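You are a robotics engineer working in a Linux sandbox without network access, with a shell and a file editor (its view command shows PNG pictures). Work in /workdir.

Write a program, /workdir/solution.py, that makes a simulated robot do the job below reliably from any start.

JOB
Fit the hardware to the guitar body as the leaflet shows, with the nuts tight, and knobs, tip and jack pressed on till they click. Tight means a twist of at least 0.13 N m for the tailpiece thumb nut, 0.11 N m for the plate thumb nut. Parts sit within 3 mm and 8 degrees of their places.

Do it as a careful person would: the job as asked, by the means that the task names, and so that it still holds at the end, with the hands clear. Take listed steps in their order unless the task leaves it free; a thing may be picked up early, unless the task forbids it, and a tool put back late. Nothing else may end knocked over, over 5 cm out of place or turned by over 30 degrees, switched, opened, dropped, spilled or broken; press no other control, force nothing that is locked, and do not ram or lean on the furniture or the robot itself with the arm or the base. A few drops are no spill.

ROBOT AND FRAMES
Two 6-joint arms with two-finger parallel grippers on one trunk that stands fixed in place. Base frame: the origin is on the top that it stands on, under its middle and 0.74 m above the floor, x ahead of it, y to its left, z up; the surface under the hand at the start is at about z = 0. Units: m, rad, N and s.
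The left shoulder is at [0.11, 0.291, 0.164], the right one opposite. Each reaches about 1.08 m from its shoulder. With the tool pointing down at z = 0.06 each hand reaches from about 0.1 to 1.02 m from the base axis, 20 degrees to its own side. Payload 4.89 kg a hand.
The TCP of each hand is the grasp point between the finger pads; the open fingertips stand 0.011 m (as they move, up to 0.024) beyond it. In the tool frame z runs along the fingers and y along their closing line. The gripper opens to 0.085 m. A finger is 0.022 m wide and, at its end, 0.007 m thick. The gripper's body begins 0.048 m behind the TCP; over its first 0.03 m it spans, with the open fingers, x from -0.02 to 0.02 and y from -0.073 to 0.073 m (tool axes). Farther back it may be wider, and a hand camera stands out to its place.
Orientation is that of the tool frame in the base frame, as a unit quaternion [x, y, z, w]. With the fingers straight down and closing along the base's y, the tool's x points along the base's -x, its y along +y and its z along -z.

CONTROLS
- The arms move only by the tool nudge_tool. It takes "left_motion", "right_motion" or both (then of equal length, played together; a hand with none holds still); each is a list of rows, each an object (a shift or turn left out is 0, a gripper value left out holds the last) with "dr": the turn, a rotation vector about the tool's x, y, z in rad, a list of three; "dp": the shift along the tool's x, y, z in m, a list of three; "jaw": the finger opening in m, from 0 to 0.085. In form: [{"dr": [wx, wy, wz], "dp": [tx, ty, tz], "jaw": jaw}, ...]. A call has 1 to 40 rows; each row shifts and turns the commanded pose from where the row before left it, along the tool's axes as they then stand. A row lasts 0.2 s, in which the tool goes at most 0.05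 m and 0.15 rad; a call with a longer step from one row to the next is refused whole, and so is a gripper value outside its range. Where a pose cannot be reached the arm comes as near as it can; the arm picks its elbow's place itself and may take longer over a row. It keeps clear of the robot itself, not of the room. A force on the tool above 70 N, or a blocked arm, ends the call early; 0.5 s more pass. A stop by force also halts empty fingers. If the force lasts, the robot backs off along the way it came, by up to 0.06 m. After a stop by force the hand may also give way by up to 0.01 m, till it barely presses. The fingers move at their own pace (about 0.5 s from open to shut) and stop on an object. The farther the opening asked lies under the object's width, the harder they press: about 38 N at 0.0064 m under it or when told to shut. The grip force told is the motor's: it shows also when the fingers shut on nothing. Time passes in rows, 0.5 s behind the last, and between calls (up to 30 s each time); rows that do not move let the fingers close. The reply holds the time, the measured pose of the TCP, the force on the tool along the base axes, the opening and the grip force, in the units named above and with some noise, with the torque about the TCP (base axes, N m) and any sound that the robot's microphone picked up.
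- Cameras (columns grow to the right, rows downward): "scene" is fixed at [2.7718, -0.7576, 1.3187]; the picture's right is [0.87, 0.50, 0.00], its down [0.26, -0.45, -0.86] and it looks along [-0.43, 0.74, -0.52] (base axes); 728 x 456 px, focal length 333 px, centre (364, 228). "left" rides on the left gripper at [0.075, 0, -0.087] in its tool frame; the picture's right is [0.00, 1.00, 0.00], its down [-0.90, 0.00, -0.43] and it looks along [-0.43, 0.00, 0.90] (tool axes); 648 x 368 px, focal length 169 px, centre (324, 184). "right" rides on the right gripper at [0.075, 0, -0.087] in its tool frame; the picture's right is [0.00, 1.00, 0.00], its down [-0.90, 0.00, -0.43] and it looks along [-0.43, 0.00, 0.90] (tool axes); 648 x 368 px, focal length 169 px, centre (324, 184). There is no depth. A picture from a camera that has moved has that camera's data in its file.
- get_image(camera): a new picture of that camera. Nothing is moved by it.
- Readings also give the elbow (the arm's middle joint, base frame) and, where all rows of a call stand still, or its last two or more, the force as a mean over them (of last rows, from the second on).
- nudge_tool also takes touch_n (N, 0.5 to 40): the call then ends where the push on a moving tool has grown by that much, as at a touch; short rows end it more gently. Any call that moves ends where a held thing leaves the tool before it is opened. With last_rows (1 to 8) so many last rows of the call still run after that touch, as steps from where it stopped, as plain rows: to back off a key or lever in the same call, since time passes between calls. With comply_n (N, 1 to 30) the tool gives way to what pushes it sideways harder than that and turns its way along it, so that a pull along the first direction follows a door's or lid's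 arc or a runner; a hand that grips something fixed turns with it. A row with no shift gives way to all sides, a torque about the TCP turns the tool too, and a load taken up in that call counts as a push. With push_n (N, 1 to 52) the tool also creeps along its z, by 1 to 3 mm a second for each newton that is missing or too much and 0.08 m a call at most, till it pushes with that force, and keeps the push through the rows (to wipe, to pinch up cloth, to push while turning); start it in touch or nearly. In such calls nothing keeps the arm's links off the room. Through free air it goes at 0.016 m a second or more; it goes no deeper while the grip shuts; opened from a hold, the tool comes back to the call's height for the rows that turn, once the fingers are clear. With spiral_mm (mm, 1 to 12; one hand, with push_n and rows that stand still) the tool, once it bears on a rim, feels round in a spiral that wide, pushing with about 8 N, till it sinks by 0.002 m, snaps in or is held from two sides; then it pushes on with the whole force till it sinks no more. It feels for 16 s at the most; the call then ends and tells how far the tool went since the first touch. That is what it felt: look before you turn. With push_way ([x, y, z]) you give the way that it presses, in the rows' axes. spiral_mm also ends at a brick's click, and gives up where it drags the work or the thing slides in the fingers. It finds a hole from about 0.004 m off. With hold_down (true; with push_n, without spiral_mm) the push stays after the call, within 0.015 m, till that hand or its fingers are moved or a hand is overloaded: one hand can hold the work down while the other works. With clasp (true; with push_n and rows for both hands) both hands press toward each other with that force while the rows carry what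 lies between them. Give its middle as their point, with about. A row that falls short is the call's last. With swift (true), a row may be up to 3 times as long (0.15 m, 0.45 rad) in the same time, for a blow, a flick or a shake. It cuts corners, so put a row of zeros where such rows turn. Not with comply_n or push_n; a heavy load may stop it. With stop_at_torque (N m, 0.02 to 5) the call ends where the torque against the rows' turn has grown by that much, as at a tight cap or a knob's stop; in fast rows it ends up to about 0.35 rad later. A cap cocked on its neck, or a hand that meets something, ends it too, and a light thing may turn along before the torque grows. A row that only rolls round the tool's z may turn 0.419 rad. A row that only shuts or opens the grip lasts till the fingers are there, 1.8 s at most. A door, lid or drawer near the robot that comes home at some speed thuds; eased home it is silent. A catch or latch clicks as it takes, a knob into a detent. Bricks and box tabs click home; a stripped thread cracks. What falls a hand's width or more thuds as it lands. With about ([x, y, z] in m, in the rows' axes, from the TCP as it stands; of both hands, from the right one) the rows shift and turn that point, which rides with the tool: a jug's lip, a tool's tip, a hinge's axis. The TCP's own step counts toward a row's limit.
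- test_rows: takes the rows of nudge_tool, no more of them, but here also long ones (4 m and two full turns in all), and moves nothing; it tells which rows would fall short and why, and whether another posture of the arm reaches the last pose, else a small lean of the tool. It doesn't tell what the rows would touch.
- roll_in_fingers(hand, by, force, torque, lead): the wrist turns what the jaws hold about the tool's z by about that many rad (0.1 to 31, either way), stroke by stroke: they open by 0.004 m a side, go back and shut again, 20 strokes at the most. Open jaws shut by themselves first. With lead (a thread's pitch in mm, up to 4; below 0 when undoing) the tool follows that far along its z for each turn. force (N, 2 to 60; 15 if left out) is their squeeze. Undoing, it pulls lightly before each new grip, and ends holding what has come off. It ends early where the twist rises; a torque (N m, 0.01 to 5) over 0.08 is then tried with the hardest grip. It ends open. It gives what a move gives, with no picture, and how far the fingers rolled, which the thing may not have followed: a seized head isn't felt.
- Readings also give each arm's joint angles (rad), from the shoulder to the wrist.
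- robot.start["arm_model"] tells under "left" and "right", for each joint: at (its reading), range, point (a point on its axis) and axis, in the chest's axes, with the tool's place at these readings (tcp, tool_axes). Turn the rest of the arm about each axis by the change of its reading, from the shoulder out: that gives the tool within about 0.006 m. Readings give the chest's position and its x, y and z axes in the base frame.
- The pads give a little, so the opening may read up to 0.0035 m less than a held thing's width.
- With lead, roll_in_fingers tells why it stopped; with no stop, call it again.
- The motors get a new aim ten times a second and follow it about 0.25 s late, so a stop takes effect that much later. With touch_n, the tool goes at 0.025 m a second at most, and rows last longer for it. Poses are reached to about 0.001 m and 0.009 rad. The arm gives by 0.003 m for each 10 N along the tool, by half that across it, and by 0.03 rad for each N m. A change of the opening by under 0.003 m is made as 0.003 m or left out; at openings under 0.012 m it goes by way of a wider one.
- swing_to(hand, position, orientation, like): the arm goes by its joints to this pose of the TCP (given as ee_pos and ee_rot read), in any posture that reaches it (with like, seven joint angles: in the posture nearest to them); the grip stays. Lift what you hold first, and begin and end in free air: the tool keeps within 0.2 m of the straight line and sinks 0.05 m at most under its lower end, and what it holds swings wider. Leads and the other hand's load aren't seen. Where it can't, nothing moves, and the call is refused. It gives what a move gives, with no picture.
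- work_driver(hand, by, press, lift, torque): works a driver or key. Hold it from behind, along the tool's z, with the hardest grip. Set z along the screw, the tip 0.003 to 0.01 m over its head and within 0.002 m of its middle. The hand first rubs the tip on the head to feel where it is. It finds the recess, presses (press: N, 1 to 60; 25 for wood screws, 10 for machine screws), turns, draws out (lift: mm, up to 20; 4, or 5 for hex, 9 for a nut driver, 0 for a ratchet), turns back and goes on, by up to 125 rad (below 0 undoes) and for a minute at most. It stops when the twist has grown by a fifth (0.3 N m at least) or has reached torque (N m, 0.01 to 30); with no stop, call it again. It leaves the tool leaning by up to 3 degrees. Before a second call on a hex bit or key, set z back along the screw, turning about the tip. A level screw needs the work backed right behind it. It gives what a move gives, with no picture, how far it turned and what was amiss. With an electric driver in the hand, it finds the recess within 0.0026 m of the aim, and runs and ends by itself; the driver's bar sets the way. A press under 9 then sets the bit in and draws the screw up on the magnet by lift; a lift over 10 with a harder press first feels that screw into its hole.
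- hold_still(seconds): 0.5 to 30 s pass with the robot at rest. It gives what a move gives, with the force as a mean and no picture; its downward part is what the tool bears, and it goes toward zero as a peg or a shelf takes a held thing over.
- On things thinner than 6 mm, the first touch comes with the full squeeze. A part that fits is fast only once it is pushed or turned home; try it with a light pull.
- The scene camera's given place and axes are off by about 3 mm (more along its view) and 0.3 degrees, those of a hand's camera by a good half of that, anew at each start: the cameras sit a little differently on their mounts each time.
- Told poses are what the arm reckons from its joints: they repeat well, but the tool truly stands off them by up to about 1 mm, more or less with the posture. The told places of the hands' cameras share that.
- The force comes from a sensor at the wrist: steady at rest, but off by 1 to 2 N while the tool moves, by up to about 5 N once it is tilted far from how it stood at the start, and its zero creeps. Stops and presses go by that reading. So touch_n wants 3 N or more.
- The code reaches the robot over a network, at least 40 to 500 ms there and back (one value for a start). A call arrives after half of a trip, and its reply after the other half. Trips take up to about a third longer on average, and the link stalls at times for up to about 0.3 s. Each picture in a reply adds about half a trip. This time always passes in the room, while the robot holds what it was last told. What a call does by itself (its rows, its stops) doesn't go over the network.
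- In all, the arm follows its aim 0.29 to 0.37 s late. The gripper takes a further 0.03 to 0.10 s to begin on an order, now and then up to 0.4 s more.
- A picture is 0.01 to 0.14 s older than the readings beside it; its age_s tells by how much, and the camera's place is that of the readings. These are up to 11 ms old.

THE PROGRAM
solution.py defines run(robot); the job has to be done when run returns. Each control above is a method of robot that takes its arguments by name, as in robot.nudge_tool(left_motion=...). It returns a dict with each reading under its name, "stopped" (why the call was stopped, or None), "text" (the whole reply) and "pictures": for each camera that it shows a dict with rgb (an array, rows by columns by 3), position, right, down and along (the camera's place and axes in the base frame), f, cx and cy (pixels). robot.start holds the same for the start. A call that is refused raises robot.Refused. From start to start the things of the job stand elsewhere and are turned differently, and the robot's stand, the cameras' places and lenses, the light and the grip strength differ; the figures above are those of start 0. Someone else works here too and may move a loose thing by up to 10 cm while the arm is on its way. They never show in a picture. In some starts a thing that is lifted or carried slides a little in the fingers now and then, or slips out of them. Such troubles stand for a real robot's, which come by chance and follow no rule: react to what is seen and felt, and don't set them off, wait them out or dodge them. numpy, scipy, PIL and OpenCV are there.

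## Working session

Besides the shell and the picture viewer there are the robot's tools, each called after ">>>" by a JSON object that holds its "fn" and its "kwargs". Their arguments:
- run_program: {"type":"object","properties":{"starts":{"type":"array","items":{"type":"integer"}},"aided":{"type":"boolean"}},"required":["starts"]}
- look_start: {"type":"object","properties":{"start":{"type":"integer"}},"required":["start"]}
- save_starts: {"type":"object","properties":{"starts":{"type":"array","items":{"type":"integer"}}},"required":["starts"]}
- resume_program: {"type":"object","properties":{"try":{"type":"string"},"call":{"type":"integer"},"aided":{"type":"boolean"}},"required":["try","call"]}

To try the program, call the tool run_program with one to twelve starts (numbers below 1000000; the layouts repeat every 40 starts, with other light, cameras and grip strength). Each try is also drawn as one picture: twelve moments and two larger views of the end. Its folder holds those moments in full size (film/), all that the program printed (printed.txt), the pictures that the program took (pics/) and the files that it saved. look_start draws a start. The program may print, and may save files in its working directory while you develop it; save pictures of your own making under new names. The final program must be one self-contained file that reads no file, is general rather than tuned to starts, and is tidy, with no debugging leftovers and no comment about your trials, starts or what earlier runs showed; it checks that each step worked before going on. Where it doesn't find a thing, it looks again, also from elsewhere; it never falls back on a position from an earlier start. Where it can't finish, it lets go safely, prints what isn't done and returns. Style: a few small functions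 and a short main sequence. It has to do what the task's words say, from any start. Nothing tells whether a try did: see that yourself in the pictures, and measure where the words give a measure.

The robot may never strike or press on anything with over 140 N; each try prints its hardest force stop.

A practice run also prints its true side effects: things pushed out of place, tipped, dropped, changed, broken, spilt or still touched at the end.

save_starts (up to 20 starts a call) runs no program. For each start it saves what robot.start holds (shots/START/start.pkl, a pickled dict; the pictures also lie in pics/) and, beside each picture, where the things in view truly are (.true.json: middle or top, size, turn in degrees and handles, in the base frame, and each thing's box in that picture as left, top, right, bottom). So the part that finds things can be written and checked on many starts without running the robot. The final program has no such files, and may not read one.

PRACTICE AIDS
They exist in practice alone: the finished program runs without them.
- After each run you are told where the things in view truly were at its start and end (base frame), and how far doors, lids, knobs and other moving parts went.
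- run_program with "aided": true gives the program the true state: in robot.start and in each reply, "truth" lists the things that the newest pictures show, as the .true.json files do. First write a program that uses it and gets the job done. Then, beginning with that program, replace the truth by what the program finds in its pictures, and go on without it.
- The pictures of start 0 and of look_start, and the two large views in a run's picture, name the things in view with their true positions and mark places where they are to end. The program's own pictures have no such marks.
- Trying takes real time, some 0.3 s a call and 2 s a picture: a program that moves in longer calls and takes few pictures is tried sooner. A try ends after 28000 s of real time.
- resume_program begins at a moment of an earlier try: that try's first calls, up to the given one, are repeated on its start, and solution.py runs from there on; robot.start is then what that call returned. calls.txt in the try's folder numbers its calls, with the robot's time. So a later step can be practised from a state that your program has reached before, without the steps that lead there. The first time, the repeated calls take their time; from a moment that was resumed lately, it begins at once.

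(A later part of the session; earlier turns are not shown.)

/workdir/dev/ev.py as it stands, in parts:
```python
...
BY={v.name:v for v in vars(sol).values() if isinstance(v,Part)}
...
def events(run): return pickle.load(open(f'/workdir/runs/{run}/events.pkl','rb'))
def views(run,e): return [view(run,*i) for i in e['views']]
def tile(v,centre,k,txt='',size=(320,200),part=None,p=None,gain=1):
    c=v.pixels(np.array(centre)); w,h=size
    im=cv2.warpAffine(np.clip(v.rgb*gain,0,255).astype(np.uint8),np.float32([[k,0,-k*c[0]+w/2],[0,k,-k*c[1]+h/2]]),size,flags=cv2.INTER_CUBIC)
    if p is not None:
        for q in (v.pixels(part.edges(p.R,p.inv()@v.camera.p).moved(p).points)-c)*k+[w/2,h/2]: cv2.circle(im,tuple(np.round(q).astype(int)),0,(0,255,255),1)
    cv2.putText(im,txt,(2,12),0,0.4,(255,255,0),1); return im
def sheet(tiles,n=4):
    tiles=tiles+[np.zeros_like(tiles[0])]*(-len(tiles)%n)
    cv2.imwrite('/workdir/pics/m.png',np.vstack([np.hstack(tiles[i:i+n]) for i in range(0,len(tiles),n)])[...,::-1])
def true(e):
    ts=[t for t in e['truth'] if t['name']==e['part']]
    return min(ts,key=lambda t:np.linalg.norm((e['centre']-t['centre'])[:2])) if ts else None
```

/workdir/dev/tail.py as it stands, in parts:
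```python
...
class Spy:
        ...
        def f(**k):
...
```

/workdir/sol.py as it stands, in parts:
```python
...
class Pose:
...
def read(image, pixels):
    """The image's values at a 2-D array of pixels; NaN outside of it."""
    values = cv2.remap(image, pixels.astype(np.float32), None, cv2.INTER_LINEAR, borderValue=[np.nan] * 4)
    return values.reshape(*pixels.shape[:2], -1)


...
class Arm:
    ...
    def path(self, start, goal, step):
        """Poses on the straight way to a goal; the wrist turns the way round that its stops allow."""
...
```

```bash
cd /workdir && cat src/e_bench.py src/f_find.py
```

```text
# ---------------------------------------------------------------- the bench

TRAVEL_Z = {'left': 0.12, 'right': 0.2}
REST = {'left': pointing_down([0.47, 0.44, 0.62]), 'right': pointing_down([0.45, -0.7, 0.4], -0.5)}
STAGE = {'left': level(mm(172, 5, 0)), 'right': level(mm(-75, 88, 0))}      # bare spots on the body to lay a part on
LEAFLET_GRIP = LEAFLET_FACE @ Pose([0.015, -0.11, -0.002], np.column_stack([-Y, -Z, X]))


def above(point, z, yaw=0.0):
    """The tool pose that puts the camera over a point."""
    return pointing_down([*point[:2], z], yaw) @ Pose(-CAMERA[0] * X)


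class Bench:
    """The two arms, and what is known about the things on the bench."""

    def __init__(self, robot):
        self.left, self.right = Arm(robot, 'left'), Arm(robot, 'right')
        self.body = self.leaflet = self.leaflet_home = None
        self.surveys, self.emptied, self.fitted = {}, [], []

    def can_reach(self, arm, pose, leaflet=None, gap=0.008):
        balls = arm.balls(pose)
        return balls is not None and gap_to_leaflet(balls, leaflet or self.leaflet) > gap

    def travel(self, arm, goal, jaw=None):
        """Up, across and down to a pose, once the other arm is out of the way."""
        if goal is not REST[arm.side]:
            self.rest(self.right if arm is self.left else self.left)
        height, way = TRAVEL_Z[arm.side], [goal]
        if np.linalg.norm((goal.p - arm.pose.p)[:2]) > 0.01 or np.linalg.norm(goal.R - arm.pose.R) > 0.15:
            way = [pose.at_height(height) for pose in (arm.pose, goal) if pose.p[2] < height - 0.01] + way
        arm.go(*way, jaw=jaw)

    def rest(self, arm):
        if np.linalg.norm(arm.pose.p - REST[arm.side].p) > 0.02:
            self.travel(arm, REST[arm.side])

    def view(self, arm, pose):
        self.travel(arm, pose, jaw=None if arm.holding else OPEN)
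        return arm.look()

    def choose(self, arm, options):
        """The first list of poses that the arm can take; the leaflet is slid aside if it is in the way of all."""
        for place in [self.leaflet] + [level([0.19, y, 0]) for y in (0.02, 0.08, 0.15, 0.22, 0.3)]:
            for poses in options:
                if all(self.can_reach(arm, pose, place, 0.008 if place is self.leaflet else 0.014) for pose in poses):
                    if place is not self.leaflet:
                        self.slide_leaflet(place)
                    return poses
        raise Trouble(f'a place is out of reach of the {arm.side} arm')

    def find_leaflet(self):
        """Looks till the leaflet is seen from straight ahead."""
        y = self.leaflet.p[1] if self.leaflet else 0.22
        for other_y in (0.35, 0.1, 0.28, 0.16, 0.05):
            y = max(y, 0.06)
            seen = spot_leaflet(self.view(self.left, Pose([0.42, y, 0.4], rot(0.45 * Y) @ DOWN)))
            if seen and abs(seen.p[1] - y) < 0.08:
                self.leaflet, self.leaflet_home = seen, self.leaflet_home or seen
                return
            y = seen.p[1] if seen else other_y
        raise Trouble('the leaflet was not found')

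    def slide_leaflet(self, goal):
        arm, back = self.left, Pose(-0.07 * Z)
        for _ in range(4):
            self.find_leaflet()
            if np.linalg.norm(self.leaflet.p - goal.p) < 0.02 and abs(self.leaflet.yaw - goal.yaw) < 0.1:
                return
            grip, put = self.leaflet @ LEAFLET_GRIP, goal @ LEAFLET_GRIP
            arm.go(pointing_down(grip.p + [0.08, 0, 0.13], np.pi / 2), grip @ back, jaw=0.06)
            arm.go(grip, step=0.02)
            arm.jaw(0)
            if arm.opening > 1.5 * MM:
                put = put + (arm.pose.p - grip.p)
                arm.follow([arm.pose + 5 * MM * Z, put + 5 * MM * Z, put + 2 * MM * Z], step=0.016)
                self.leaflet = (arm.pose @ LEAFLET_GRIP.inv()).at_height(0)
            arm.jaw(0.06)
            arm.go(arm.pose @ back, pointing_down(arm.pose.p + [0.08, 0, 0.13], np.pi / 2))
        raise Trouble('the leaflet could not be slid')

    def body_edges(self):
        covered = [seat.part.name for seat in self.fitted]
        return sum((edges for name, edges in CAVITIES.items() if name not in covered), BODY_OUTLINE)

    def find_body(self):
        for x, y in ((0.6, 0.24), (0.55, 0.36), (0.55, 0.12)):
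            view = self.view(self.left, pointing_down([x, y, 0.36]))
            seen = spot_body(view, self.body_edges())
            if seen:
                self.body = seen
                return view
        raise Trouble('the guitar body was not found')

    def track_body(self):
        """Measures the body's pose anew: it gives a little under a push, and someone may move it."""
        for _ in range(3):
            view = self.view(self.left, above(self.body @ mm(40, 20, 0), BODY_TOP + 0.09, self.body.yaw - np.pi / 2))
            pose, share, _ = match([view], blueness, lambda eye: self.body_edges(), self.body, SLIDE, (5, 3, 2, 2), 12)
            if share > 0.6:
                self.body = pose
                return
            self.find_body()
        raise Trouble('the guitar body could not be measured')

    def feel(self, point, yaw, opening=0.0):
        """Touches down on a point. Returns how much higher it lies than was thought, and leaves the fingers there."""
        goal = pointing_down(point + finger_tips(opening) * Z, yaw)
        self.travel(self.left, goal + 0.012 * Z, jaw=opening)
        return self.left.touch(goal, 4 * MM)

    def calibrate(self):
        """Works out the left arm's zero of height from a touch, and its camera's seat from views of the body."""
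        arm = self.left
        for _ in range(3):
            arm.balance *= white_balance(self.find_body())
            off = self.feel(self.body @ STAGE['left'].p, 0)
            arm.zero += off * (abs(off) < 3.5 * MM)
            arm.rise()
            views = [self.view(arm, pointing_down(self.body @ mm(u, v, z), self.body.yaw + np.radians(turn)))
                     for u, v, z, turn in ((30, 10, 100, -90), (30, 30, 60, -180), (30, 40, 100, -45),
                                           (0, 30, 60, 0), (30, 60, 60, 50), (30, 20, 50, -90))]
            body, share, mount = match(views, blueness, lambda eye: self.body_edges(), self.body, SLIDE, (7, 4, 2, 2), 12,
                                       (0.002, 0.002, 0.003, 0.004, 0.004, 0.004))
            if share > 0.8 and abs(off) < 3.5 * MM:
                self.body, arm.mount = body, arm.mount @ mount
                return
        raise Trouble('the camera could not be calibrated')

    def prepare(self):
        for arm in (self.right, self.left):
            arm.go(arm.pose.at_height(0.42), jaw=OPEN)
            arm.elbow_up()
            arm.go(REST[arm.side])
        self.find_leaflet()
        self.calibrate()
        self.right.balance = white_balance(self.view(self.right, pointing_down([0.6, self.body.p[1] - 0.2, 0.36])))

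    def floors(self, point):
        """The heights at which a part may lie near a point: on the bench, on a board, or on or in the body."""
        inside = cv2.pointPolygonTest(np.float32(BODY_RIM), tuple((self.body.inv() @ point)[:2]), True)
        return np.array([0, BOARD_TOP] * (inside < 0.02) + [*BODY_TOP + mm(0, -15.6, 10)] * (inside > -0.01))


# ---------------------------------------------------------------- finding a part

LOOK_Z = {'left': 0.09, 'right': 0.13}
SURVEY_Z = {'left': 0.16, 'right': 0.2}


def arm_for(bench, point):
    return bench.right if point[1] < bench.body.p[1] - 0.2 else bench.left


def look_height(bench, arm, point):
    return max(LOOK_Z[arm.side], max(bench.floors(point)) + 0.07)


def survey(bench, centre, xs, ys):
    """Views from above, on a grid round a centre."""
    arm = arm_for(bench, centre)
    z = SURVEY_Z[arm.side] + BODY_TOP * (min(bench.floors(centre)) > 0)
    poses = [above(centre + [x, y, 0], z) for row, y in enumerate(ys) for x in xs[::(-1) ** row]]
    poses = [pose for pose in poses if arm.balls(pose)]
    if sum(bench.can_reach(arm, pose) for pose in poses) < 0.8 * len(poses):
        bench.choose(arm, [poses])
    return [bench.view(arm, pose) for pose in poses if bench.can_reach(arm, pose)]


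def near(point, others):
    return any(np.linalg.norm((point - other)[:2]) < 0.014 for other in others)


def fitted_alikes(bench, part):
    return [bench.body @ seat.pose.p for seat in bench.fitted if seat.part is part or seat.part.round and part.round]


def sightings(bench, part, views, centre, half, emptied=()):
    """Rough poses of what looks like the part in an area, the likeliest first."""
    floors = (0, BOARD_TOP, BODY_TOP) if abs(centre[1] - bench.body.p[1]) < 0.3 else (0, BOARD_TOP)
    known, poses = [*emptied, *fitted_alikes(bench, part)], []
    for _, pose in spot(part, views, centre, half, floors) if views else []:
        if not near(pose.p, known) and abs(pose.p[2] - part.under(pose.R) - bench.floors(pose.p)).min() < MM:
            known.append(pose.p)
            poses.append(pose)
    return poses


def candidates(bench, part, last):
    """Rough poses at which to look for a part: where it was last, where its kind is laid out, then everywhere."""
    if last:
        yield last
        bench.track_body()
        views = survey(bench, last.p, (-0.04, 0.04), (-0.05, 0.05))
        yield from sightings(bench, part, views, last.p, (0.14, 0.14))[:3]
    home, away = (-0.38, 0.35) if part in (CREAM_PICKUP, BLACK_PICKUP, RING, TAILPIECE, BRIDGE) else (0.35, -0.38)
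    half, many = (0.29, 0.21), 10 if part is JACK else 4
    if home in bench.surveys:
        yield from sightings(bench, part, *bench.surveys[home], half, bench.emptied)[:many]
    for side in (home, 0, away, 1.4 * home):
        if side != home:
            bench.track_body()
        centre = np.array([0.56, bench.body.p[1] + side, 0])
        bench.surveys[side] = survey(bench, centre, (-0.18, -0.02, 0.14), (-0.075, 0.075)), centre
        yield from sightings(bench, part, *bench.surveys[side], half)[:many]


def view_pair(bench, arm, point, yaw, shift):
    """Two views from either side of a point, with the pictures' long side along yaw if the arm can reach that."""
    yaws = [a for turn in (2, 1, 3, 0) for a in sorted(wrap(yaw + turn * np.pi / 4 + np.array([0, np.pi])), key=abs)]
    options = [[above(point, look_height(bench, arm, point), a) @ Pose(0.01 * X + side * shift) for side in (1, -1)] for a in yaws]
    return [bench.view(arm, pose) for pose in bench.choose(arm, options)]


def inspect(bench, part, rough):
    """Looks closely at a place. Returns the pose of the part that lies there, or None."""
    arm, floors = arm_for(bench, rough.p), bench.floors(rough.p)
    views = view_pair(bench, arm, rough.p, np.pi / 2 if part.round else rough.yaw, mm(25, 50, 0))
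    score, pose = recognise(part, views, rough.p, floors)
    if score > 0.2 and part.round and abs(pose.R[2, 2]) < 0.7:
        views += view_pair(bench, arm, pose.p, np.arctan2(pose.R[1, 2], pose.R[0, 2]), mm(0, 110, 0))
        score, pose = recognise(part, views, pose.p, floors)
    return pose if score > 0.33 else None


def find(bench, part, last):
    """The pose of a loose part of this kind, or None."""
    for rough in candidates(bench, part, last):
        try:
            pose = inspect(bench, part, rough)
        except Trouble:
            continue
        if pose and not near(pose.p, fitted_alikes(bench, part)):
            return pose


def measure(bench, part, pose):
    """The exact pose of a part that stands on the level, and the view from straight above that gave it."""
    floor = min(bench.floors(pose.p), key=lambda z: abs(pose.p[2] - part.under(pose.R) - z))
    pose = level([*pose.p[:2], floor + part.under(np.eye(3))], pose.yaw)
    yaws = [0, 1, -1] if part.round else sorted(wrap(pose.yaw + np.array([1, -1]) * np.pi / 2), key=abs)
    options = [[above(pose.p, look_height(bench, bench.left, pose.p), yaw)] for yaw in yaws]
    view = bench.view(bench.left, *bench.choose(bench.left, options))
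    score, pose = fit(part, [view], pose)
    if score < 0.3:
        raise Trouble(f'the {part.name} is no longer where it was seen')
    return pose, view


def clear_yaws(part, pose, view):
    """Directions in which to take a round part, those with the barest ground for the fingers first."""
    yaws = np.radians(np.arange(-90, 90, 15))
    finger = grid([0, part.size[1] / 2 + 0.013, 0], 0.013, 0.008, 0.002).reshape(-1, 3)
    ground = np.array([view.plan(view.colours, level(pose.p, yaw) @ np.vstack([finger, -finger])) for yaw in yaws])
    odd = np.linalg.norm((ground - np.nanmedian(ground, axis=(0, 1))) * [1, 2, 2], axis=2)
    return yaws[np.argsort(np.nan_to_num(np.clip(odd - 0.4, 0, 0.5)).mean(axis=1) + 0.003 * abs(yaws))]
```

```bash
cd /workdir && cat src/g_fit.py dev/tail.py dev/ev.py dev/notes.sh build.py
```

```text
# ---------------------------------------------------------------- handling a part

def footing(part, pose):
    """Frames that lie square with a part, with z up and x along it (towards its top, if it is round and lies)."""
    if not part.round:
        turn = max((pose.R @ rot(quarter * np.pi / 2 * X) for quarter in range(4)), key=lambda R: R[2, 2])
    elif abs(pose.R[2, 2]) > 0.7:
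        return [level(pose.p, yaw) for yaw in (0, 0.8, -0.8, 1.57)]
    else:
        across = unit(np.cross(Z, pose.R[:, 2]))
        turn = np.column_stack([pose.R[:, 2], across, np.cross(pose.R[:, 2], across)])
    return [Pose(pose.p, turn @ rot(yaw * Z)) for yaw in (0, np.pi)]


def grip_on(corners, tips, lean=0.0):
    """The tool pose that has its fingertips at a point between the sides of some corners."""
    return Pose(tips, rot(-lean * Y) @ DOWN) @ Pose(-finger_tips(np.ptp(corners[:, 1])) * Z)


def relaying(bench, arm, part, pose):
    """Pairs of tool poses that take a part and lay it on the arm's stage, those that turn it towards upright first.

    A round part is taken with the hand leaning a little and put down with the hand almost level. A long one is taken
    by its upper edge and put down on its lower edge, past the point at which it topples.
    """
    stage, turning, plain = bench.body @ STAGE[arm.side], [], []
    for frame in footing(part, pose):
        held = frame.inv() @ pose
        corners = held @ np.vstack(part.pieces)
        low, high, up = corners.min(axis=0), corners.max(axis=0), held.R[:, 2]

        def laid(grip, turn):
            return [frame @ grip, stage @ Pose(-(corners @ turn[2]).min() * Z, turn) @ grip]

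        tips = high[2] - part.depth if up[2] > 0.7 else low[2] + 2 * MM
        plain.append(laid(grip_on(corners, tips * Z), rot((arm is bench.left and not part.round) * -np.pi / 2 * Z)))
        if arm is bench.left and part.round and up[2] < 0.7 and up[0] < 0.7:
            grip = grip_on(corners, [high[0] - 12 * MM, 0, low[2] + 4 * MM], np.radians(15))
            turning += [laid(grip, rot(yaw * Z) @ rot(np.pi / 2 * Y)) for yaw in np.radians([-10, -25, -40])]
        if arm is bench.left and not part.round and up[2] < 0.7:
            turns = [rot(np.radians(60) * Y) @ rot(side * np.pi / 2 * Z) for side in (-1, 1)]
            turning += [laid(grip_on(corners, (high[2] - 6 * MM) * Z), turn) for turn in turns if turn[2] @ up > -0.7]
    return sorted(turning, key=lambda poses: abs(arm.wrist_turn(poses[1])) > 1.6) + sorted(plain, key=lambda poses: abs(arm.wrist_turn(poses[0])))


def grasp(bench, arm, part, pose, goal):
    """Closes the fingers on a part at a tool pose, and lifts it clear."""
    width = np.ptp((goal.inv() @ pose @ np.vstack(part.pieces))[:, 1])
    bench.travel(arm, goal @ Pose(-0.035 * Z), jaw=width + (9 if part.round else 14) * MM)
    arm.go(goal @ Pose(-0.014 * Z), step=0.015)
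    arm.touch(goal, 0, way=goal.R[:, 2])
    arm.jaw(0)
    if not -3.5 * MM < arm.opening - width < 2 * MM:
        arm.jaw(arm.opening + 0.01)
        raise Trouble(f'the fingers did not close on the {part.name}')
    bench.emptied.append(pose.p)
    taken = arm.pose
    arm.go(arm.aim + 0.02 * Z, step=0.01)
    return taken


def release(arm):
    arm.jaw(arm.opening + 0.009)
    arm.rise()


def put_down(bench, arm, goal):
    bench.travel(arm, goal + 0.015 * Z)
    arm.touch(goal, 0.05)
    if abs(arm.pose.R[2, 1]) > 0.5:
        arm.go(arm.aim + 3 * MM * Z, jaw=arm.opening + 7 * MM, step=MM)
        arm.go(arm.aim @ Pose(-0.03 * Z), step=0.01)
    release(arm)


def relay(bench, part, pose):
    """Moves a part to a stage, upright or nearer to upright than it was. Returns where it should lie now."""
    arm = arm_for(bench, pose.p)
    take, put = bench.choose(arm, relaying(bench, arm, part, pose))
    grasp(bench, arm, part, pose, take)
    put_down(bench, arm, put)
    return put @ take.inv() @ pose


def let_go(bench):
    """Lays down whatever a hand still holds. Returns the place where the busy hand was last, if it was low."""
    for arm in (bench.left, bench.right):
        if arm.holding:
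            arm.rise()
            stage = bench.body @ STAGE[arm.side] @ level(0.04 * Z, (arm is bench.left) * -np.pi / 2)
            put_down(bench, arm, pointing_down(stage.p, stage.yaw))
            return stage
        if arm.pose.p[2] < 0.25:
            place = Pose(arm.pose.p, arm.pose.R @ DOWN)
            arm.rise()
            return place


# ---------------------------------------------------------------- fitting

def insert(bench, seat, pose):
    """Takes a part that stands upright and lowers it onto its seat. It is still held afterwards."""
    arm, part = bench.left, seat.part
    pose, view = measure(bench, part, pose)
    grip = grip_on(np.vstack(part.pieces), (part.top - part.depth) * Z)
    frames = [level(pose.p, yaw) for yaw in clear_yaws(part, pose, view)] if part.round else footing(part, pose)
    options = [[frame @ grip, bench.body @ seat.pose @ level(0 * Z, turn) @ grip] for frame in frames
               for turn in ([frame.yaw - pose.yaw] if part is PLATE else [0, np.pi])]
    options.sort(key=lambda poses: sum(abs(arm.wrist_turn(p)) > 2 for p in poses))
    take, put = bench.choose(arm, options)
    put = bench.body.inv() @ put
    put = put @ Pose((take.inv() @ grasp(bench, arm, part, pose, take).p) * [1, 0, 1])
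    bench.track_body()
    put = bench.body @ put
    bench.travel(arm, put + (seat.rise + 0.02) * Z)
    arm.settle(put + (seat.rise + 6 * MM) * Z)
    short = arm.touch(put, 3 * MM)
    if short > seat.rise - 1.5 * MM:
        arm.push(10, 3, spiral_mm=3)
    elif short > MM:
        arm.touch(put, 3 * MM, force=10)
    if not arm.holding or not seat.home - seat.landing - 2 * MM < arm.pose.p[2] - put.p[2] < 1.5 * MM:
        raise Trouble(f'the {part.name} did not go onto its seat')


def feel_top(bench, seat):
    """How far the part on a seat stands above its home."""
    pose = bench.body @ seat.pose
    yaw = min(wrap(pose.yaw + np.array([0, np.pi])), key=abs)
    return bench.feel(pose.at_height(BODY_TOP + seat.home).p, yaw, seat.probe)


def leave(bench, seat):
    release(bench.left)
    bench.track_body()


def press(bench, seat):
    """Presses a part harder and harder till it clicks."""
    leave(bench, seat)
    if feel_top(bench, seat) > -2 * MM:
        any(bench.left.push(force, 8) for force in (15, 25, 35, 45, 52))
    bench.left.rise()
    bench.track_body()


def screw(bench, seat):
    """Runs a nut down till it is tight, and tries it with a twist."""
    arm, lowest = bench.left, bench.left.pose.p[2] + seat.home - seat.landing + MM
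    for _ in range(7):
        arm.take(arm.robot.roll_in_fingers(hand='left', by=31, torque=0.2, lead=0.8))
        stopped = arm.stopped
        arm.go(pointing_down([*arm.pose.p[:2], max(arm.pose.p[2], lowest)], twist_and_lean(arm.pose.R @ DOWN)[0]))
        if stopped:
            arm.jaw(0)
            arm.nudge([{'dr': [0, 0, 0.05]}] * 6, stop_at_torque=0.15)
            if arm.stopped:
                return leave(bench, seat)
    release(arm)
    raise Trouble(f'the {seat.part.name} did not get tight')


class Seat:
    """Where a part goes, from measures in mm in the body's frame.

    Its top lands at the height landing and ends at home; it meets the rim of its seat by rise above its landing.
    The fingers reach its top with the opening probe.
    """

    def __init__(self, part, u, v, yaw, rise, landing, home=None, finish=leave, probe=0):
        self.part, self.finish = part, finish
        self.rise, self.landing, self.home, self.probe = mm(rise, landing, home or landing, probe)
        self.pose = level(mm(u, v, landing) - part.top * Z, np.radians(yaw))


SEATS = [Seat(CREAM_PICKUP, -86, 0, 90, 15.6, 12.4),
         Seat(BLACK_PICKUP, 0, 0, 90, 15.6, 12.4),
         *(Seat(RING, u, 0, 90, 12.4, 8.2, probe=39) for u in (0, -86)),
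         *(Seat(COLLAR, 46, v, 0, 21, 8.2, probe=7) for v in (-37, 37)),
         Seat(TAILPIECE, 96, 0, 90, 22.5, 16.2),
         Seat(BRIDGE, 46, 0, 90, 13, 22),
         *(Seat(TAIL_NUT, 96, v, 90, 3.5, 33.2, 27.5, screw) for v in (-41, 41)),
         Seat(JACK, 151.1, -75.2, 90, 6.2, 14.3, 9.4, press),
         Seat(PLATE, 76, 97, 180, 8, 5.7, 2.7, probe=16),
         *(Seat(PLATE_NUT, u, 97, 0, 3.4, 17.6, 12.8, screw) for u in (0, 152)),
         Seat(TIP, 28, 97, 0, 5.5, 30.4, 24.6, press),
         *(Seat(KNOB, u, 97, 0, 11, 23.9, 22.6, press) for u in (56, 88, 120))]


def stands_ready(bench, pose):
    """Whether the left hand can fit a part from where it is."""
    return arm_for(bench, pose.p) is bench.left and pose.R[2, 2] > np.cos(np.radians(13))


def fit_part(bench, seat):
    """Finds, fits and checks one part, and begins anew where that fails."""
    last, failed = None, False
    for _ in range(9):
        try:
            last, failed = let_go(bench) if failed else last, False
            pose = find(bench, seat.part, last)
            if not pose:
                break
            if not stands_ready(bench, pose):
                last = relay(bench, seat.part, pose)
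                continue
            insert(bench, seat, pose)
            seat.finish(bench, seat)
            proud = feel_top(bench, seat)
            bench.left.rise()
            if abs(proud) < MM:
                return bench.fitted.append(seat)
            last = bench.body @ seat.pose
            if proud > 0:
                last = relay(bench, seat.part, last + (seat.home + proud - seat.landing) * Z)
        except Trouble as trouble:
            print(f'Trying again: {trouble}.')
            failed = True
    raise Trouble(f'the {seat.part.name} could not be found or fitted')


def tidy_up(bench):
    let_go(bench)
    if bench.leaflet:
        bench.slide_leaflet(bench.leaflet_home)
    bench.rest(bench.left)
    bench.rest(bench.right)


def run(robot):
    bench = Bench(robot)
    try:
        bench.prepare()
        for seat in SEATS:
            fit_part(bench, seat)
    except Trouble as trouble:
        print(f'Stopped: {trouble}.')
    try:
        tidy_up(bench)
    except Trouble as trouble:
        print(f'Not tidied up: {trouble}.')
    missing = [seat.part.name for seat in SEATS if seat not in bench.fitted]
    print(f'Not fitted: {", ".join(missing)}.' if missing else 'All parts are fitted and checked.')


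# ================================================================ development only
import pickle, re, traceback, time, warnings
warnings.simplefilter('ignore')
np.set_printoptions(suppress=True,precision=4,linewidth=220)
def short(t):
    t=t.replace("\n"," ")
    t=re.sub(r'stopped in row (\d+) \(\w+ hand\): the force on the tool changed by as much as was asked.*',r'TOUCH r\1',t)
    t=re.sub(r'stopped in row (\d+) \(\w+ hand\): the force on the tool passed its limit at (\d+) N.*',r'FORCE \2 r\1',t)
    return t
class Spy:
    def __init__(s,robot):
        s.robot=robot; s.start=robot.start; s.Refused=robot.Refused; s.truth=[]; s.log=open('log.txt','w'); s.n=0; s.t=0; s.events=[]
    def __getattr__(s,name):
        def f(**k):
            r=getattr(s.robot,name)(**k); s.n+=1
            if name=='get_image': s.truth=r.get('truth') or []; print(s.n,'picture',k['camera'],file=s.log)
            else:
                s.t=r['time']; h=k.get('hand') or ('right' if 'right_motion' in k else 'left')
                extra=[l for l in r['text'].split('\n') if l and not l.startswith(('time','left_','right_','chest','left joints','right joints'))]
                R=Rotation.from_quat(r[h+'_ee_rot']).as_matrix(); tw,le=twist_and_lean(R@DOWN)
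                opts={a:(round(b,3) if isinstance(b,float) else b) for a,b in k.items() if not a.endswith('motion') and a not in('hand','like','position','orientation')}
                print(s.n,f"t{r['time']:.0f}",name[:5],h[0],(np.array(r[h+'_ee_pos'])*1e3).round(1),f'{np.degrees(tw):.1f}',*([np.degrees(le[:2]).round(1)] if np.abs(le).max()>0.008 else []),'f',np.array(r[h+'_contact_force']),*(['tq',np.array(r[h+'_torque'])] if np.abs(r[h+'_torque']).max()>0.35 or name!='nudge_tool' else []),f"w{r[h+'_width']*1e3:.1f} g{r[h+'_grip_force']:.0f}",opts or '',short(r['stopped'] or ''),[short(e) for e in extra if not e.startswith(('stops so far','stopped in row'))] or '',file=s.log,flush=True)
            return r
        return f
    def say(s,*a): print('#',s.n,*a,file=s.log,flush=True)
def patch(owner,name,after=None,before=None):
    f=owner[name] if isinstance(owner,dict) else getattr(owner,name)
    def g(*a,**k):
        c=before(*a,**k) if before else None
        try: r=f(*a,**k)
        except Trouble as e:
            if not getattr(e,'told',0): e.told=1; S.say('TROUBLE in',name,e)
            raise
        if after: after(r,c,*a,**k)
        return r
    owner.__setitem__(name,g) if isinstance(owner,dict) else setattr(owner,name,g)
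def vs_truth(part,p):
    ts=[t for t in S.truth if t['name']==part.name]
    if not ts or p is None: return ''
    t=min(ts,key=lambda t:np.linalg.norm(p.p-t['centre'])); return f"err {((p.p-t['centre'])*1e3).round(1)} true tilt {t['tilt']}"
def tilt(p): return round(np.degrees(np.arccos(np.clip(p.R[2,2],-1,1))))
def on_look(v,c,arm): v.n=S.n; v.info=(S.n+1,arm.side,arm.mount.p,arm.mount.R,arm.balance.copy(),arm.zero)
def on_recognise(r,c,part,views,centre,floors):
    sc,p=r; S.events.append(dict(part=part.name,views=[v.info for v in views],centre=centre,floors=floors,score=sc,pose=p and (p.p,p.R),truth=S.truth))
    other=p and max([s for s,q in recognise.all if q.R[:,2]@p.R[:,2]<0.7 or (part is PLATE and q.R[:,0]@p.R[:,0]<0)],default=0)
    S.say('see',len(S.events)-1,f'{sc:.2f}',*([f'/{other:.2f}',(p.p*1e3).round(),'tilt',tilt(p),np.round(p.why,2),vs_truth(part,p)] if p else []))
def on_insert(r,c,bench,seat,pose):
    S.say('landed')
def on_track(r,old,bench):
    d=(bench.body.p-old.p)[:2]*1e3
    if np.abs(d).max()>1.0: S.say('body moved',d.round(1),round(np.degrees(bench.body.yaw-old.yaw),2))
G=globals()
patch(Arm,'look',on_look)
patch(Arm,'touch',lambda r,c,arm,goal,*a,**k:S.say('touch',((arm.pose.p-goal.p)*1e3).round(1)))
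patch(Arm,'push',lambda r,c,arm,f,*a,**k:S.say('spiral' if k else 'push',f,((arm.pose.p-c.p)*1e3).round(1),'SNAP'*r),lambda arm,*a,**k:arm.pose)
patch(Bench,'track_body',on_track,lambda b:b.body)
patch(Bench,'slide_leaflet',lambda r,c,b,g:S.say('leaflet',(c.p[:2]*1e3).round(),'->',(b.leaflet.p[:2]*1e3).round()),lambda b,g:b.leaflet)
patch(Bench,'prepare',lambda r,c,b:S.say('prepared',b.body.p,'zero',round(b.left.zero*1e3,2),'mount',(b.left.mount.p*1e3).round(1),b.left.balance.round(2),b.right.balance.round(2)))
patch(G,'recognise',on_recognise)
patch(G,'survey',lambda r,c,b,centre,*a:S.say('survey',centre[:2].round(2),len(r)))
patch(G,'measure',lambda r,c,b,part,pose:S.say('measure',((r[0].p-pose.p)*1e3).round(1),np.round(r[0].why,2),vs_truth(part,r[0])))
patch(G,'grasp',lambda r,c,b,arm,*a:S.say('grasped',arm.side,'w',round(arm.opening*1e3,1)))
patch(G,'relay',lambda r,c,*a:S.say('relaid'))
patch(G,'let_go',lambda r,c,*a:S.say('let go'))
patch(G,'insert',on_insert)
patch(G,'fit_part',lambda r,c,b,seat:pickle.dump(S.events,open('events.pkl','wb')),lambda b,seat:S.say('=====',SEATS.index(seat),seat.part.name,f't{S.t:.0f}'))
real_run=run
def run(robot):
    global S; S=Spy(robot)
    try: real_run(S)
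    except Exception: print(traceback.format_exc()[-700:])
    finally: pickle.dump(S.events,open('events.pkl','wb'))
import sys; sys.path.insert(0,'/workdir')
import pickle,json,warnings,glob,os; warnings.simplefilter('ignore')
import sol; from sol import *
np.set_printoptions(suppress=True,precision=4,linewidth=220)
BY={v.name:v for v in vars(sol).values() if isinstance(v,Part)}
def view(run,n,side='left',mp=np.zeros(3),mR=np.eye(3),bal=np.ones(3),zero=0):
    b=f'/workdir/runs/{run}/pics/{n:03d}_{side}'; d=json.load(open(b+'.json')); d['rgb']=cv2.imread(b+'.png')[...,::-1]
    return View(d,Pose(mp,mR),bal,zero)
def events(run): return pickle.load(open(f'/workdir/runs/{run}/events.pkl','rb'))
def views(run,e): return [view(run,*i) for i in e['views']]
def tile(v,centre,k,txt='',size=(320,200),part=None,p=None,gain=1):
    c=v.pixels(np.array(centre)); w,h=size
    im=cv2.warpAffine(np.clip(v.rgb*gain,0,255).astype(np.uint8),np.float32([[k,0,-k*c[0]+w/2],[0,k,-k*c[1]+h/2]]),size,flags=cv2.INTER_CUBIC)
    if p is not None:
        for q in (v.pixels(part.edges(p.R,p.inv()@v.camera.p).moved(p).points)-c)*k+[w/2,h/2]: cv2.circle(im,tuple(np.round(q).astype(int)),0,(0,255,255),1)
    cv2.putText(im,txt,(2,12),0,0.4,(255,255,0),1); return im
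def sheet(tiles,n=4):
    tiles=tiles+[np.zeros_like(tiles[0])]*(-len(tiles)%n)
    cv2.imwrite('/workdir/pics/m.png',np.vstack([np.hstack(tiles[i:i+n]) for i in range(0,len(tiles),n)])[...,::-1])
def true(e):
    ts=[t for t in e['truth'] if t['name']==e['part']]
    return min(ts,key=lambda t:np.linalg.norm((e['centre']-t['centre'])[:2])) if ts else None
#!/bin/bash
# notes.sh run [from_seat] [to_seat]
grep -E "^#|heard|leant|FORCE|left the tool" runs/$1/log.txt | sed -E 's/^([0-9]+) t[0-9]+ nudge ([lr]) (\[[^]]*\]).*left the tool.*/\1 DROP \3/; s/^([0-9]+) t[0-9]+ .*(FORCE [0-9]+).*/\1 \2/; s/^([0-9]+) t[0-9]+ .*(heard[^]]*).*/\1 \2/; s/the left arm did not get there.*left the tool.*/drop/; s/the right arm did not get there.*left the tool.*/drop/; s/^# //; s/  +/ /g; s/\[ /[/g; s/ \]/]/g; s/true tilt/tt/; s/\.( |\])/\1/g' | cut -c1-150 | tr '\n' '|' | sed -E 's/\|[0-9]+ =====/\n=====/g' | awk -v a=${2:--1} -v b=${3:-99} '{n=($1=="=====")?$2:-1; if(n>=a&&n<=b)print}'
import glob,sys
src=''.join(open(f).read() for f in sorted(glob.glob('/workdir/src/*.py')))
open('/workdir/sol.py','w').write(src)
if len(sys.argv)>1:
    extra=''.join(open(f).read() for f in sys.argv[2:])
    open('/workdir/solution.py','w').write(src+(open('/workdir/dev/tail.py').read()+extra if sys.argv[1]=='dev' else ''))
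```

```bash
cd /workdir && ls runs/028_start0 && ls runs/028_start0/pics | head -12 && grep picture runs/028_start0/log.txt | head -10 && head -20 runs/028_start0/calls.txt && for r in 0 10 25; do echo "--- $r"; bash dev/notes.sh 028_start$r | cut -c1-1800; echo; done
```

```text
calls.txt
events.pkl
film
film.png
log.txt
pics
printed.txt
solution.py
000_left.json
000_left.png
000_right.json
000_right.png
000_scene.json
000_scene.png
008_left.json
008_left.png
010_left.json
010_left.png
017_left.json
017_left.png
6 picture left
8 picture left
13 picture left
15 picture left
17 picture left
19 picture left
21 picture left
23 picture left
26 picture right
28 picture right
1 1.1 s nudge_tool
2 5.5 s nudge_tool
3 6.8 s nudge_tool
4 8.6 s nudge_tool
5 11.0 s nudge_tool
6 11.3 s get_image
7 15.4 s nudge_tool
8 15.6 s get_image
9 18.9 s nudge_tool
10 21.8 s nudge_tool
11 22.8 s nudge_tool
12 24.7 s nudge_tool
13 24.9 s get_image
14 28.5 s nudge_tool
15 28.7 s get_image
16 33.2 s nudge_tool
17 33.5 s get_image
18 35.9 s nudge_tool
19 36.1 s get_image
20 38.9 s nudge_tool
--- 0
10 touch [1.5 0.5 0.4]|26 prepared [0.5606 0.2935 0.0435] zero 0.4 mount [0.8 0.3 -3.9] [0.87 0.86 0.92] [0.9 0.86 0.89]
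===== 0 cream pickup t52|38 survey [0.56 -0.09] 6|42 see 0 0.83 /0.55 [733 -31 21] tilt 3 [0.77 0.95 3.19] err [0.1 -1.5 -1.6] tt 0|45 touch [-0.7 0.2 -0.1]|47 grasped right w 35.1|49 touch [0.6 -0.8 -0.2]|51 relaid|56 see 1 0.87 /0.63 [471 219 57] tilt 0 [0.77 0.99 1.86] err [-0.9 -1.2 -0.5] tt 0|58 measure [-0.3 0.3 0] [0.96 0.94 3.83] err [-1.2 -0.9 -0.5] tt 0|61 touch [-0.6 0.3 0.2]|63 grasped left w 34.9|69 touch [0.5 0.2 -0.1]|69 landed|75 touch [0.6 0.3 -0.4]
===== 1 black pickup t144|81 see 2 0.49 /0.34 [624 -39 20] tilt 1 [0.69 0.61 3.76] err [1 -1.1 -3.5] tt 0|84 touch [0.1 -0.1 -0.4]|86 grasped right w 35.1|88 touch [0.2 0.6 -3.2]|90 relaid|95 see 3 0.41 /0.27 [470 220 56] tilt 5 [0.68 0.52 4.25] err [-2.7 -0.8 -2.2] tt 0|97 measure [1 0 1.7] [0.75 0.91 3.54] err [-1.7 -0.7 -0.5] tt 0|100 touch [-0.4 0.1 -0.8]|102 grasped left w 22.0|112 touch [0.2 -0.2 -2]|112 TROUBLE in insert the black pickup did not go onto its seat|113 let go|117 see 4 0.13 /0.09 [561 295 42] tilt 0 [0.6 0.19 2.34] err [89.8 73.2 -16.1] tt 0|127 survey [0.56 0.29] 4|131 see 5 0.45 /0.29 [469 222 56] tilt 5 [0.69 0.55 4.45] err [-2.3 0.1 -1.8] tt 0|133 measure [1.4 -0.3 1.3] [0.65 0.9 3.45] err [-0.9 -0.2 -0.5] tt 0|136 touch [-0.1 -0.1 0.3]|138 grasped left w 34.9|149 touch [-0.1 0.1 -0.2]|149 landed|155 touch [-0.7 0 -0.3]
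===== 2 pickup ring t287|161 see 6 1.21 /0.44 [535 -38 13] tilt 0 [0.97 0.99 3.16] err [0.4 -1.2 -0] tt 0|164 touch [-0.1 -0.6 0.3]|166 grasped right w 50.0|168 touch [0.3 0.8 1.6]|170 relaid|175 see 7 0.94 /0.61 [471 221 48] tilt 0 [0.79 0.96 2.67] err [-1.2 -1.4 -0.5] tt 0|177 measure [0 0.2 0] [0.74 0.95 2.8] err [-1.2 -1.2 -0.5] tt 0|180 touch [0.5 0.3 -0.2]|182 grasped left w 50.0|185 DROP [559.9 293.1 99.6]|185 TROUBLE in insert drop|186 let go|190 see 8 0.56 /0.37 [568 303 55] tilt 4 [0.51 0.96 4.32] err [-1.8 -1.8 -3.2] tt 15|192 measure [0.1 0.5 2.7] [0.47 0.89 4.41] err [-1.7 -1.3 -0.5] tt 15|195 touch [0.2 -0.1 0.1]|197 TROUBLE in grasp the fingers did not close on the pickup ring|198 let go|202 see 9 0.57 /0.33 [568 312 49] tilt 4 [0.53 0.91 4.41] err [-1.5 -0.2 -7.5] tt 16|204 measure [-1.5 0.5 -2] [0.42 0.91 4.2] err [-3 0.3 -9.5] tt 16|207 touch [0.6 -0.2 7.4]|209 TROUBLE in grasp the fingers did not close on the pickup ring|210 let go|214 see 10 0.62 /0.39 [571 330 49] tilt 5 [0.59 0.92 3.62] err [-1.1 -0.4 -8.3] tt 15|216 measure [-1.8 0.1 -1.2] [0.38 0.91 4.23] err [-2.9 -0.3 -9.5] tt 15|219 touch [-0.6 -0.2 7.3]|221 TROUBLE in grasp the fingers did not close on the pickup ring|222 let go|226 see 11 0.58 /0.39 [571 347 49] tilt 5 [0.55 0.91 3.28] err [-2 -0.1 -8.3] tt 15|228 measure [-1.7 -0.7 -1.2] [0.32 0.91 4.01] err [-3.7 -0.8 -9.5] tt 15|231 touch [0.4 0.1 7.5]|233 TROUBLE in grasp the fingers did not close on the pickup ring|234 let go|238 see 12 0.87 /0.31 [573 363 57] tilt 15 [0.77 0.98 3.44] err [-1.5 -1.3 0.4] tt 15|248 leaflet [186 196] -> [184 21]|251 touch [0.3 -0.7 0.4]|253 grasped left w 50.0|256 DROP [556.6 464.7 68.2]|256 touch [0.4 -0.7 1.8]|258 relaid|262 see 13 0.18 /0.15 [556 469 78] tilt 90 [0.3 0.72 0.5] err [-1.6 3 9.5] tt 90|26

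--- 10
10 touch [2.5 0.8 -0.4]|26 prepared [0.6264 0.2509 0.0435] zero -0.4 mount [0.2 0.1 0.5] [0.84 0.82 0.89] [0.78 0.71 0.69]
===== 0 cream pickup t50|38 survey [0.56 -0.13] 6|42 see 0 0.92 /0.69 [444 -222 22] tilt 25 [0.93 0.97 1.72] err [-1.2 -0.4 2.1] tt 26|45 touch [0 0.6 -0.1]|47 grasped right w 35.3|49 touch [1.4 -0.5 3.5]|51 relaid|56 see 1 0.74 /0.52 [540 172 57] tilt 2 [0.7 0.99 2.19] err [-1.2 -1.9 -0.9] tt 0|58 measure [-0.2 -0.3 0.4] [0.75 0.99 3.79] err [-1.4 -2.1 -0.5] tt 0|61 touch [-0.1 -0.1 -0.3]|63 grasped left w 34.7|64 DROP [595.1 219.2 125]|64 TROUBLE in track_body drop|65 let go|69 see 2 0.26 /0.23 [569 199 49] tilt 89 [0.42 0.84 0.5] err [4.3 0.5 -8.8] tt 0|79 survey [0.6 0.22] 4|83 see 3 0.81 /0.55 [564 197 57] tilt 0 [0.67 0.99 2.67] err [-1.2 -1.9 -0.5] tt 0|85 measure [-0.2 0.2 0] [0.77 1 3.61] err [-1.4 -1.7 -0.5] tt 0|88 touch [0 0.2 0.2]|90 grasped left w 34.7|101 touch [-0.5 0.2 -0.3]|101 landed|107 touch [0.4 -0.6 -0.2]
===== 1 black pickup t175|113 see 4 0.41 /0.28 [670 -89 23] tilt 0 [0.52 0.62 3.33] err [-1.9 -0.4 0] tt 0|116 touch [0.1 -0.1 -0.2]|118 TROUBLE in grasp the fingers did not close on the black pickup|119 let go|123 see 5 0.00|135 survey [0.67 -0.09] 4|139 see 6 0.58 /0.43 [724 -96 23] tilt 0 [0.66 0.67 3.84] err [-1.7 -0.4 0] tt 0|142 touch [0.2 -0.3 0.4]|144 DROP [724.2 -96.5 70.2]|144 TROUBLE in grasp drop|145 let go|149 see 7 0.54 /0.35 [722 -95 23] tilt 0 [0.62 0.67 3.82] err [-2.1 -0.1 0] tt 0|152 touch [0.3 -0.3 0.9]|154 grasped right w 34.7|156 touch [-0.4 0.1 1.2]|158 relaid|163 see 8 0.42 /0.30 [538 173 55] tilt 2 [0.62 0.58 4.09] err [-1.9 -0.9 -2.8] tt 0|165 measure [0.3 0.2 2.3] [0.64 0.91 2.69] err [-1.6 -0.7 -0.5] tt 0|168 touch [0.1 0 0.1]|170 grasped left w 34.7|175 touch [0.5 0.5 4]|176 touch [0.8 0.6 4.1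]|176 TROUBLE in insert the black pickup did not go onto its seat|179 touch [0.3 -0.5 6]|181 let go|185 see 9 0.43 /0.33 [617 421 56] tilt 1 [0.59 0.66 2.67] err [-0.6 -1.7 -2.5] tt 0|187 measure [0.7 -0.1 2] [0.56 0.82 3.72] err [0.2 -1.9 -0.5] tt 0|190 touch [0.1 -0.1 -0.1]|192 grasped left w 35.3|200 touch [0.7 0.3 13.6]|201 touch [0.8 -0.1 4.2]|201 TROUBLE in insert the black pickup did not go onto its seat|204 touch [0 0.9 5.8]|206 let go|210 see 10 0.40 /0.27 [616 422 55] tilt 3 [0.61 0.6 2.64] err [-0.8 -2.1 -2.9] tt 0|212 measure [0.5 0.2 2.4] [0.45 0.8 3.76] err [-0.3 -1.9 -0.5] tt 0|215 touch [0.3 -0.6 0.4]|217 grasped left w 35.3|230 touch [0.2 0.2 -0.2]|230 landed|236 touch [0.1 -0 -0.3]
===== 2 pickup ring t400|242 see 11 0.52 /0.23 [495 -88 13] tilt 0 [0.46 0.91 2.85] err [-2.6 0.5 -0] tt 0|245 touch [0.2 0.2 -0.2]|247 grasped right w 49.9|248 DROP [504.4 -34.9 200.4]|248 TROUBLE in relay drop|249 let go|253 see 12 0.11 /0.05 [502 -29 35] tilt 102 [0.56 0.26 0.5] err [-58.8 67.2 14.6] tt 170|265 survey [0.5 -0.03] 4|269 see 13 0.27 /0.20 [581 -89 17] tilt 168 [0.42 0.84 0.5] err [-2.6 0.2 3.6] tt 0|273 see 14 0.23 /0.20 [559 -98 18] tilt 175 [0.42 0.74 0.5] err [-1.9 -2.5 -1.8] tt 170|277 see 15 0.32 /0.21 [581 -91 13] tilt 0 [0.4 0.91 0.6] err [-2.9 -1.6 -0] tt 0|281 see 16 0.27 /0.25 [583 -89 16] tilt 3 [0.51 0.91 0.47] err [-1.1 0.1 3.4] tt 0|285 see 17 0.16 /0.15 [537 -97 38] tilt 87 [0.46 0.46 0.5] err [-24.1 -0.6 18.3] tt 170|289 see 18 0.35 /0.21 [581 -91 13] tilt 0 [0.41 0.91 0.79] err [-2.7 -1.6 -0] tt 0|292 touch [-0 0.5 0.7]|294 grasped right w 49.9|296 touch [1.1 0.3 10.7]|298 relaid|303 see 19 0.57 /0.42 [539 174 54] tilt 6 [0.55 0.91 2.94] err [-0.9 -1.2 0.6] tt 6|305 measure [-0.7 -1.6 -6.1] [0.34 0.9 3.4] err [-1.6 -2.9 -5.5] tt 6|308 touch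 [0.5 -0.3 0.1]|310 grasped left w 50.5|320 touch [0.7 -0.1 17.1]|321 spiral 10 [2.4 -0.8 -2.7] |321 TROUBLE in insert the pickup ring did not go onto its seat|324 touch [-0.1 -0.2 -11.3]|326 let go|330 see 20 0.56 /0.39 [619 422 54] tilt 6 [0.55 0.94 2.31] err [-0.8 -1.1 0.5] tt 6|332 measure [-1.5 -0.2 -6] [0.34 0.95 2.72] err [-2.3 -1.4 -5.5] tt 6|335 touch [-0.1 0.6 0.3]|337 grasped left w 50.8|343 body moved [-4.9 18.3] -1.08|346 touch [0.3 -0.3 12]|347 spiral 10 [0 -3.3 -0.1] |347 TROUBLE in insert the pickup ring did not go onto its seat|350 touch [0.3 -0.6 -17.2]|352 let go|356 see 21 0.65 /0.47 [619 440 55] tilt 8 [0.64 0.94 2.4] err [-0.3 -1.3 1.6] tt 7|358 measure [-1.5 -1 -7.1] [0.37 0.83

--- 25
12 touch [0.3 0.7 0.5]|28 prepared [0.57 0.3502 0.0435] zero 0.5 mount [0.4 -1.1 -0.3] [0.78 0.77 0.79] [0.72 0.72 0.75]
===== 0 cream pickup t57|40 survey [0.56 -0.03] 6|44 see 0 0.73 /0.53 [738 -69 23] tilt 13 [0.94 0.75 1.94] err [-1.1 -1 1.1] tt 13|47 touch [0.8 -0.3 0.1]|49 grasped right w 34.7|51 touch [0.3 0.9 1.4]|53 relaid|58 see 1 0.88 /0.60 [485 271 57] tilt 0 [0.74 0.98 2.58] err [-0.1 -1.8 -0.5] tt 0|60 measure [-0.2 0.2 0] [0.77 0.99 4.25] err [-0.3 -1.6 -0.5] tt 0|63 touch [0.4 -0.2 0.3]|65 grasped left w 34.7|73 touch [0.4 0.2 15.4]|74 spiral 10 [-1.4 0 -15.5] |74 landed|80 touch [0.8 -1.3 -0.2]
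===== 1 black pickup t155|86 see 2 0.66 /0.43 [621 -9 23] tilt 0 [0.75 0.68 3.41] err [-0.8 0.3 0] tt 0|89 touch [0 -0.3 0.3]|91 grasped right w 34.7|93 touch [0.3 0.8 0.8]|95 relaid|100 see 3 0.50 /0.32 [484 273 56] tilt 4 [0.75 0.59 3.53] err [-0.3 0 -2.1] tt 0|102 measure [1.4 0.2 1.6] [0.48 0.88 2.48] err [1.1 0.3 -0.5] tt 0|105 touch [0.2 0.4 -0]|107 grasped left w 34.7|113 touch [0.3 0.6 -0.3]|113 landed|119 touch [0.3 0.2 -0.3]
===== 2 pickup ring t236|125 see 4 0.94 /0.34 [533 -8 13] tilt 0 [0.78 0.97 2.93] err [-0.7 0.1 -0] tt 0|128 touch [0.2 0.1 -0.4]|130 grasped right w 50.1|132 touch [0 -0.3 0.5]|134 relaid|139 see 5 0.89 /0.61 [485 271 48] tilt 0 [0.75 1 2.24] err [0.6 -0.6 -0.5] tt 0|141 measure [0.1 -0 0] [0.62 0.98 2.36] err [0.7 -0.6 -0.5] tt 0|144 touch [-0.2 -0.3 0.1]|146 grasped left w 50.1|157 touch [0.4 -0.2 -0.4]|157 landed|163 touch [-0.9 -0.4 -0.3]
===== 3 pickup ring t330|169 see 6 0.94 /0.66 [393 4 13] tilt 7 [0.93 0.99 1.7] err [-0.1 -1.7 2.3] tt 8|172 touch [-0.4 0.1 -0.3]|174 grasped right w 50.1|176 touch [0.4 -0 2.5]|178 relaid|183 see 7 0.83 /0.56 [485 271 48] tilt 0 [0.7 1 2.18] err [-0.2 -1.2 -0.5] tt 0|185 measure [0.4 0.1 0] [0.58 0.98 2.31] err [0.2 -1.1 -0.5] tt 0|188 touch [0.1 -0.1 -0.2]|190 grasped left w 50.1|193 DROP [572.5 265.8 120.1]|193 TROUBLE in insert drop|194 let go|198 see 8 0.09 /0.08 [569 263 51] tilt 166 [0.32 0.39 0.5] err [-21 -45.8 -3.4] tt 14|208 survey [0.57 0.27] 4|212 see 9 0.91 /0.64 [590 308 55] tilt 13 [0.87 0.98 2.09] err [0.1 -1.2 0.5] tt 14|215 touch [-0.4 -1.7 9]|217 TROUBLE in grasp the fingers did not close on the pickup ring|218 let go|222 see 10 0.90 /0.67 [590 309 55] tilt 14 [0.92 0.96 1.72] err [0 -1.1 0.7] tt 15|225 touch [1 -2.3 9.6]|227 TROUBLE in grasp the fingers did not close on the pickup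 ring|228 let go|232 see 11 0.93 /0.69 [590 309 54] tilt 15 [0.95 0.97 1.76] err [0.1 -1.2 0.4] tt 15|235 touch [0.2 -2.3 9.7]|237 TROUBLE in grasp the fingers did not close on the pickup ring|238 let go|242 see 12 0.86 /0.63 [590 309 54] tilt 15 [0.86 0.98 1.75] err [0.3 -1.3 0.1] tt 15|245 touch [-0.1 -2.9 10.1]|247 TROUBLE in grasp the fingers did not close on the pickup ring|248 let go|252 see 13 0.89 /0.65 [590 309 54] tilt 14 [0.93 0.94 1.76] err [0.1 -1.3 0.4] tt 15|255 touch [-0.2 -2.4 9.7]|257 TROUBLE in grasp the fingers did not close on the pickup ring|258 let go|262 see 14 0.85 /0.63 [590 309 54] tilt 14 [0.87 0.97 1.72] err [0.3 -1.2 0.2] tt 15|265 touch [0.7 -2.5 10.1]|267 TROUBLE in grasp the fingers did not close on the pickup ring|268 let go|272 see 15 0.92 /0.68 [590 309 54] tilt 15 [0.94 0.96 1.77] err [0.2 -1.3 0.3] tt 15|275 touch [-0.2 -2.2 9.9]|277 T
```

```bash
cd /workdir && python3 - <<'E'
s=open('dev/ev.py').read()
s=s.replace("""    b=f'/workdir/runs/{run}/pics/{n:03d}_{side}';""","""    b=picfile(run,n-1);""")
s=s.replace("def view(run","""import functools
@functools.cache
def picmap(run):
    calls=[int(l.split()[0]) for l in open(f'/workdir/runs/{run}/log.txt') if ' picture ' in l and not l.startswith('#') and len(l.split())==3]
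    files=sorted((f[:-5] for f in glob.glob(f'/workdir/runs/{run}/pics/*.json') if not os.path.basename(f).startswith('000') and 'true' not in f),key=lambda f:int(os.path.basename(f).split('_')[0]))
    return dict(zip(calls,files))
def picfile(run,call): return picmap(run)[call]
def view(run""",1)
open('dev/ev.py','w').write(s)
E
cat > dev/v.py <<'E'
# v.py run:event[:k] ...  -> pics/m.png, two views per event
from ev import *
T=[]
for a in sys.argv[1:]:
    run,i,*k=a.split(':'); e=events(run)[int(i)]; part=BY[e['part']]; p=e['pose'] and Pose(*e['pose']); t=true(e)
    for j,v in enumerate(views(run,e)[:2]):
        T.append(tile(v,t['centre'] if t and np.linalg.norm(t['centre']-e['centre'])<0.06 else e['centre'],float(k[0]) if k else 4 if part.round else 1.6,f"{a} {e['score']:.2f} tt{t and t['tilt']}",part=part,p=p if j else None))
sheet(T)
E
cd dev && python3 v.py 028_start0:8 028_start0:13 028_start10:14 028_start10:19 028_start25:9 028_start0:2:2 028_start0:3:2 028_start10:8:2
```

```text
(no output)
```

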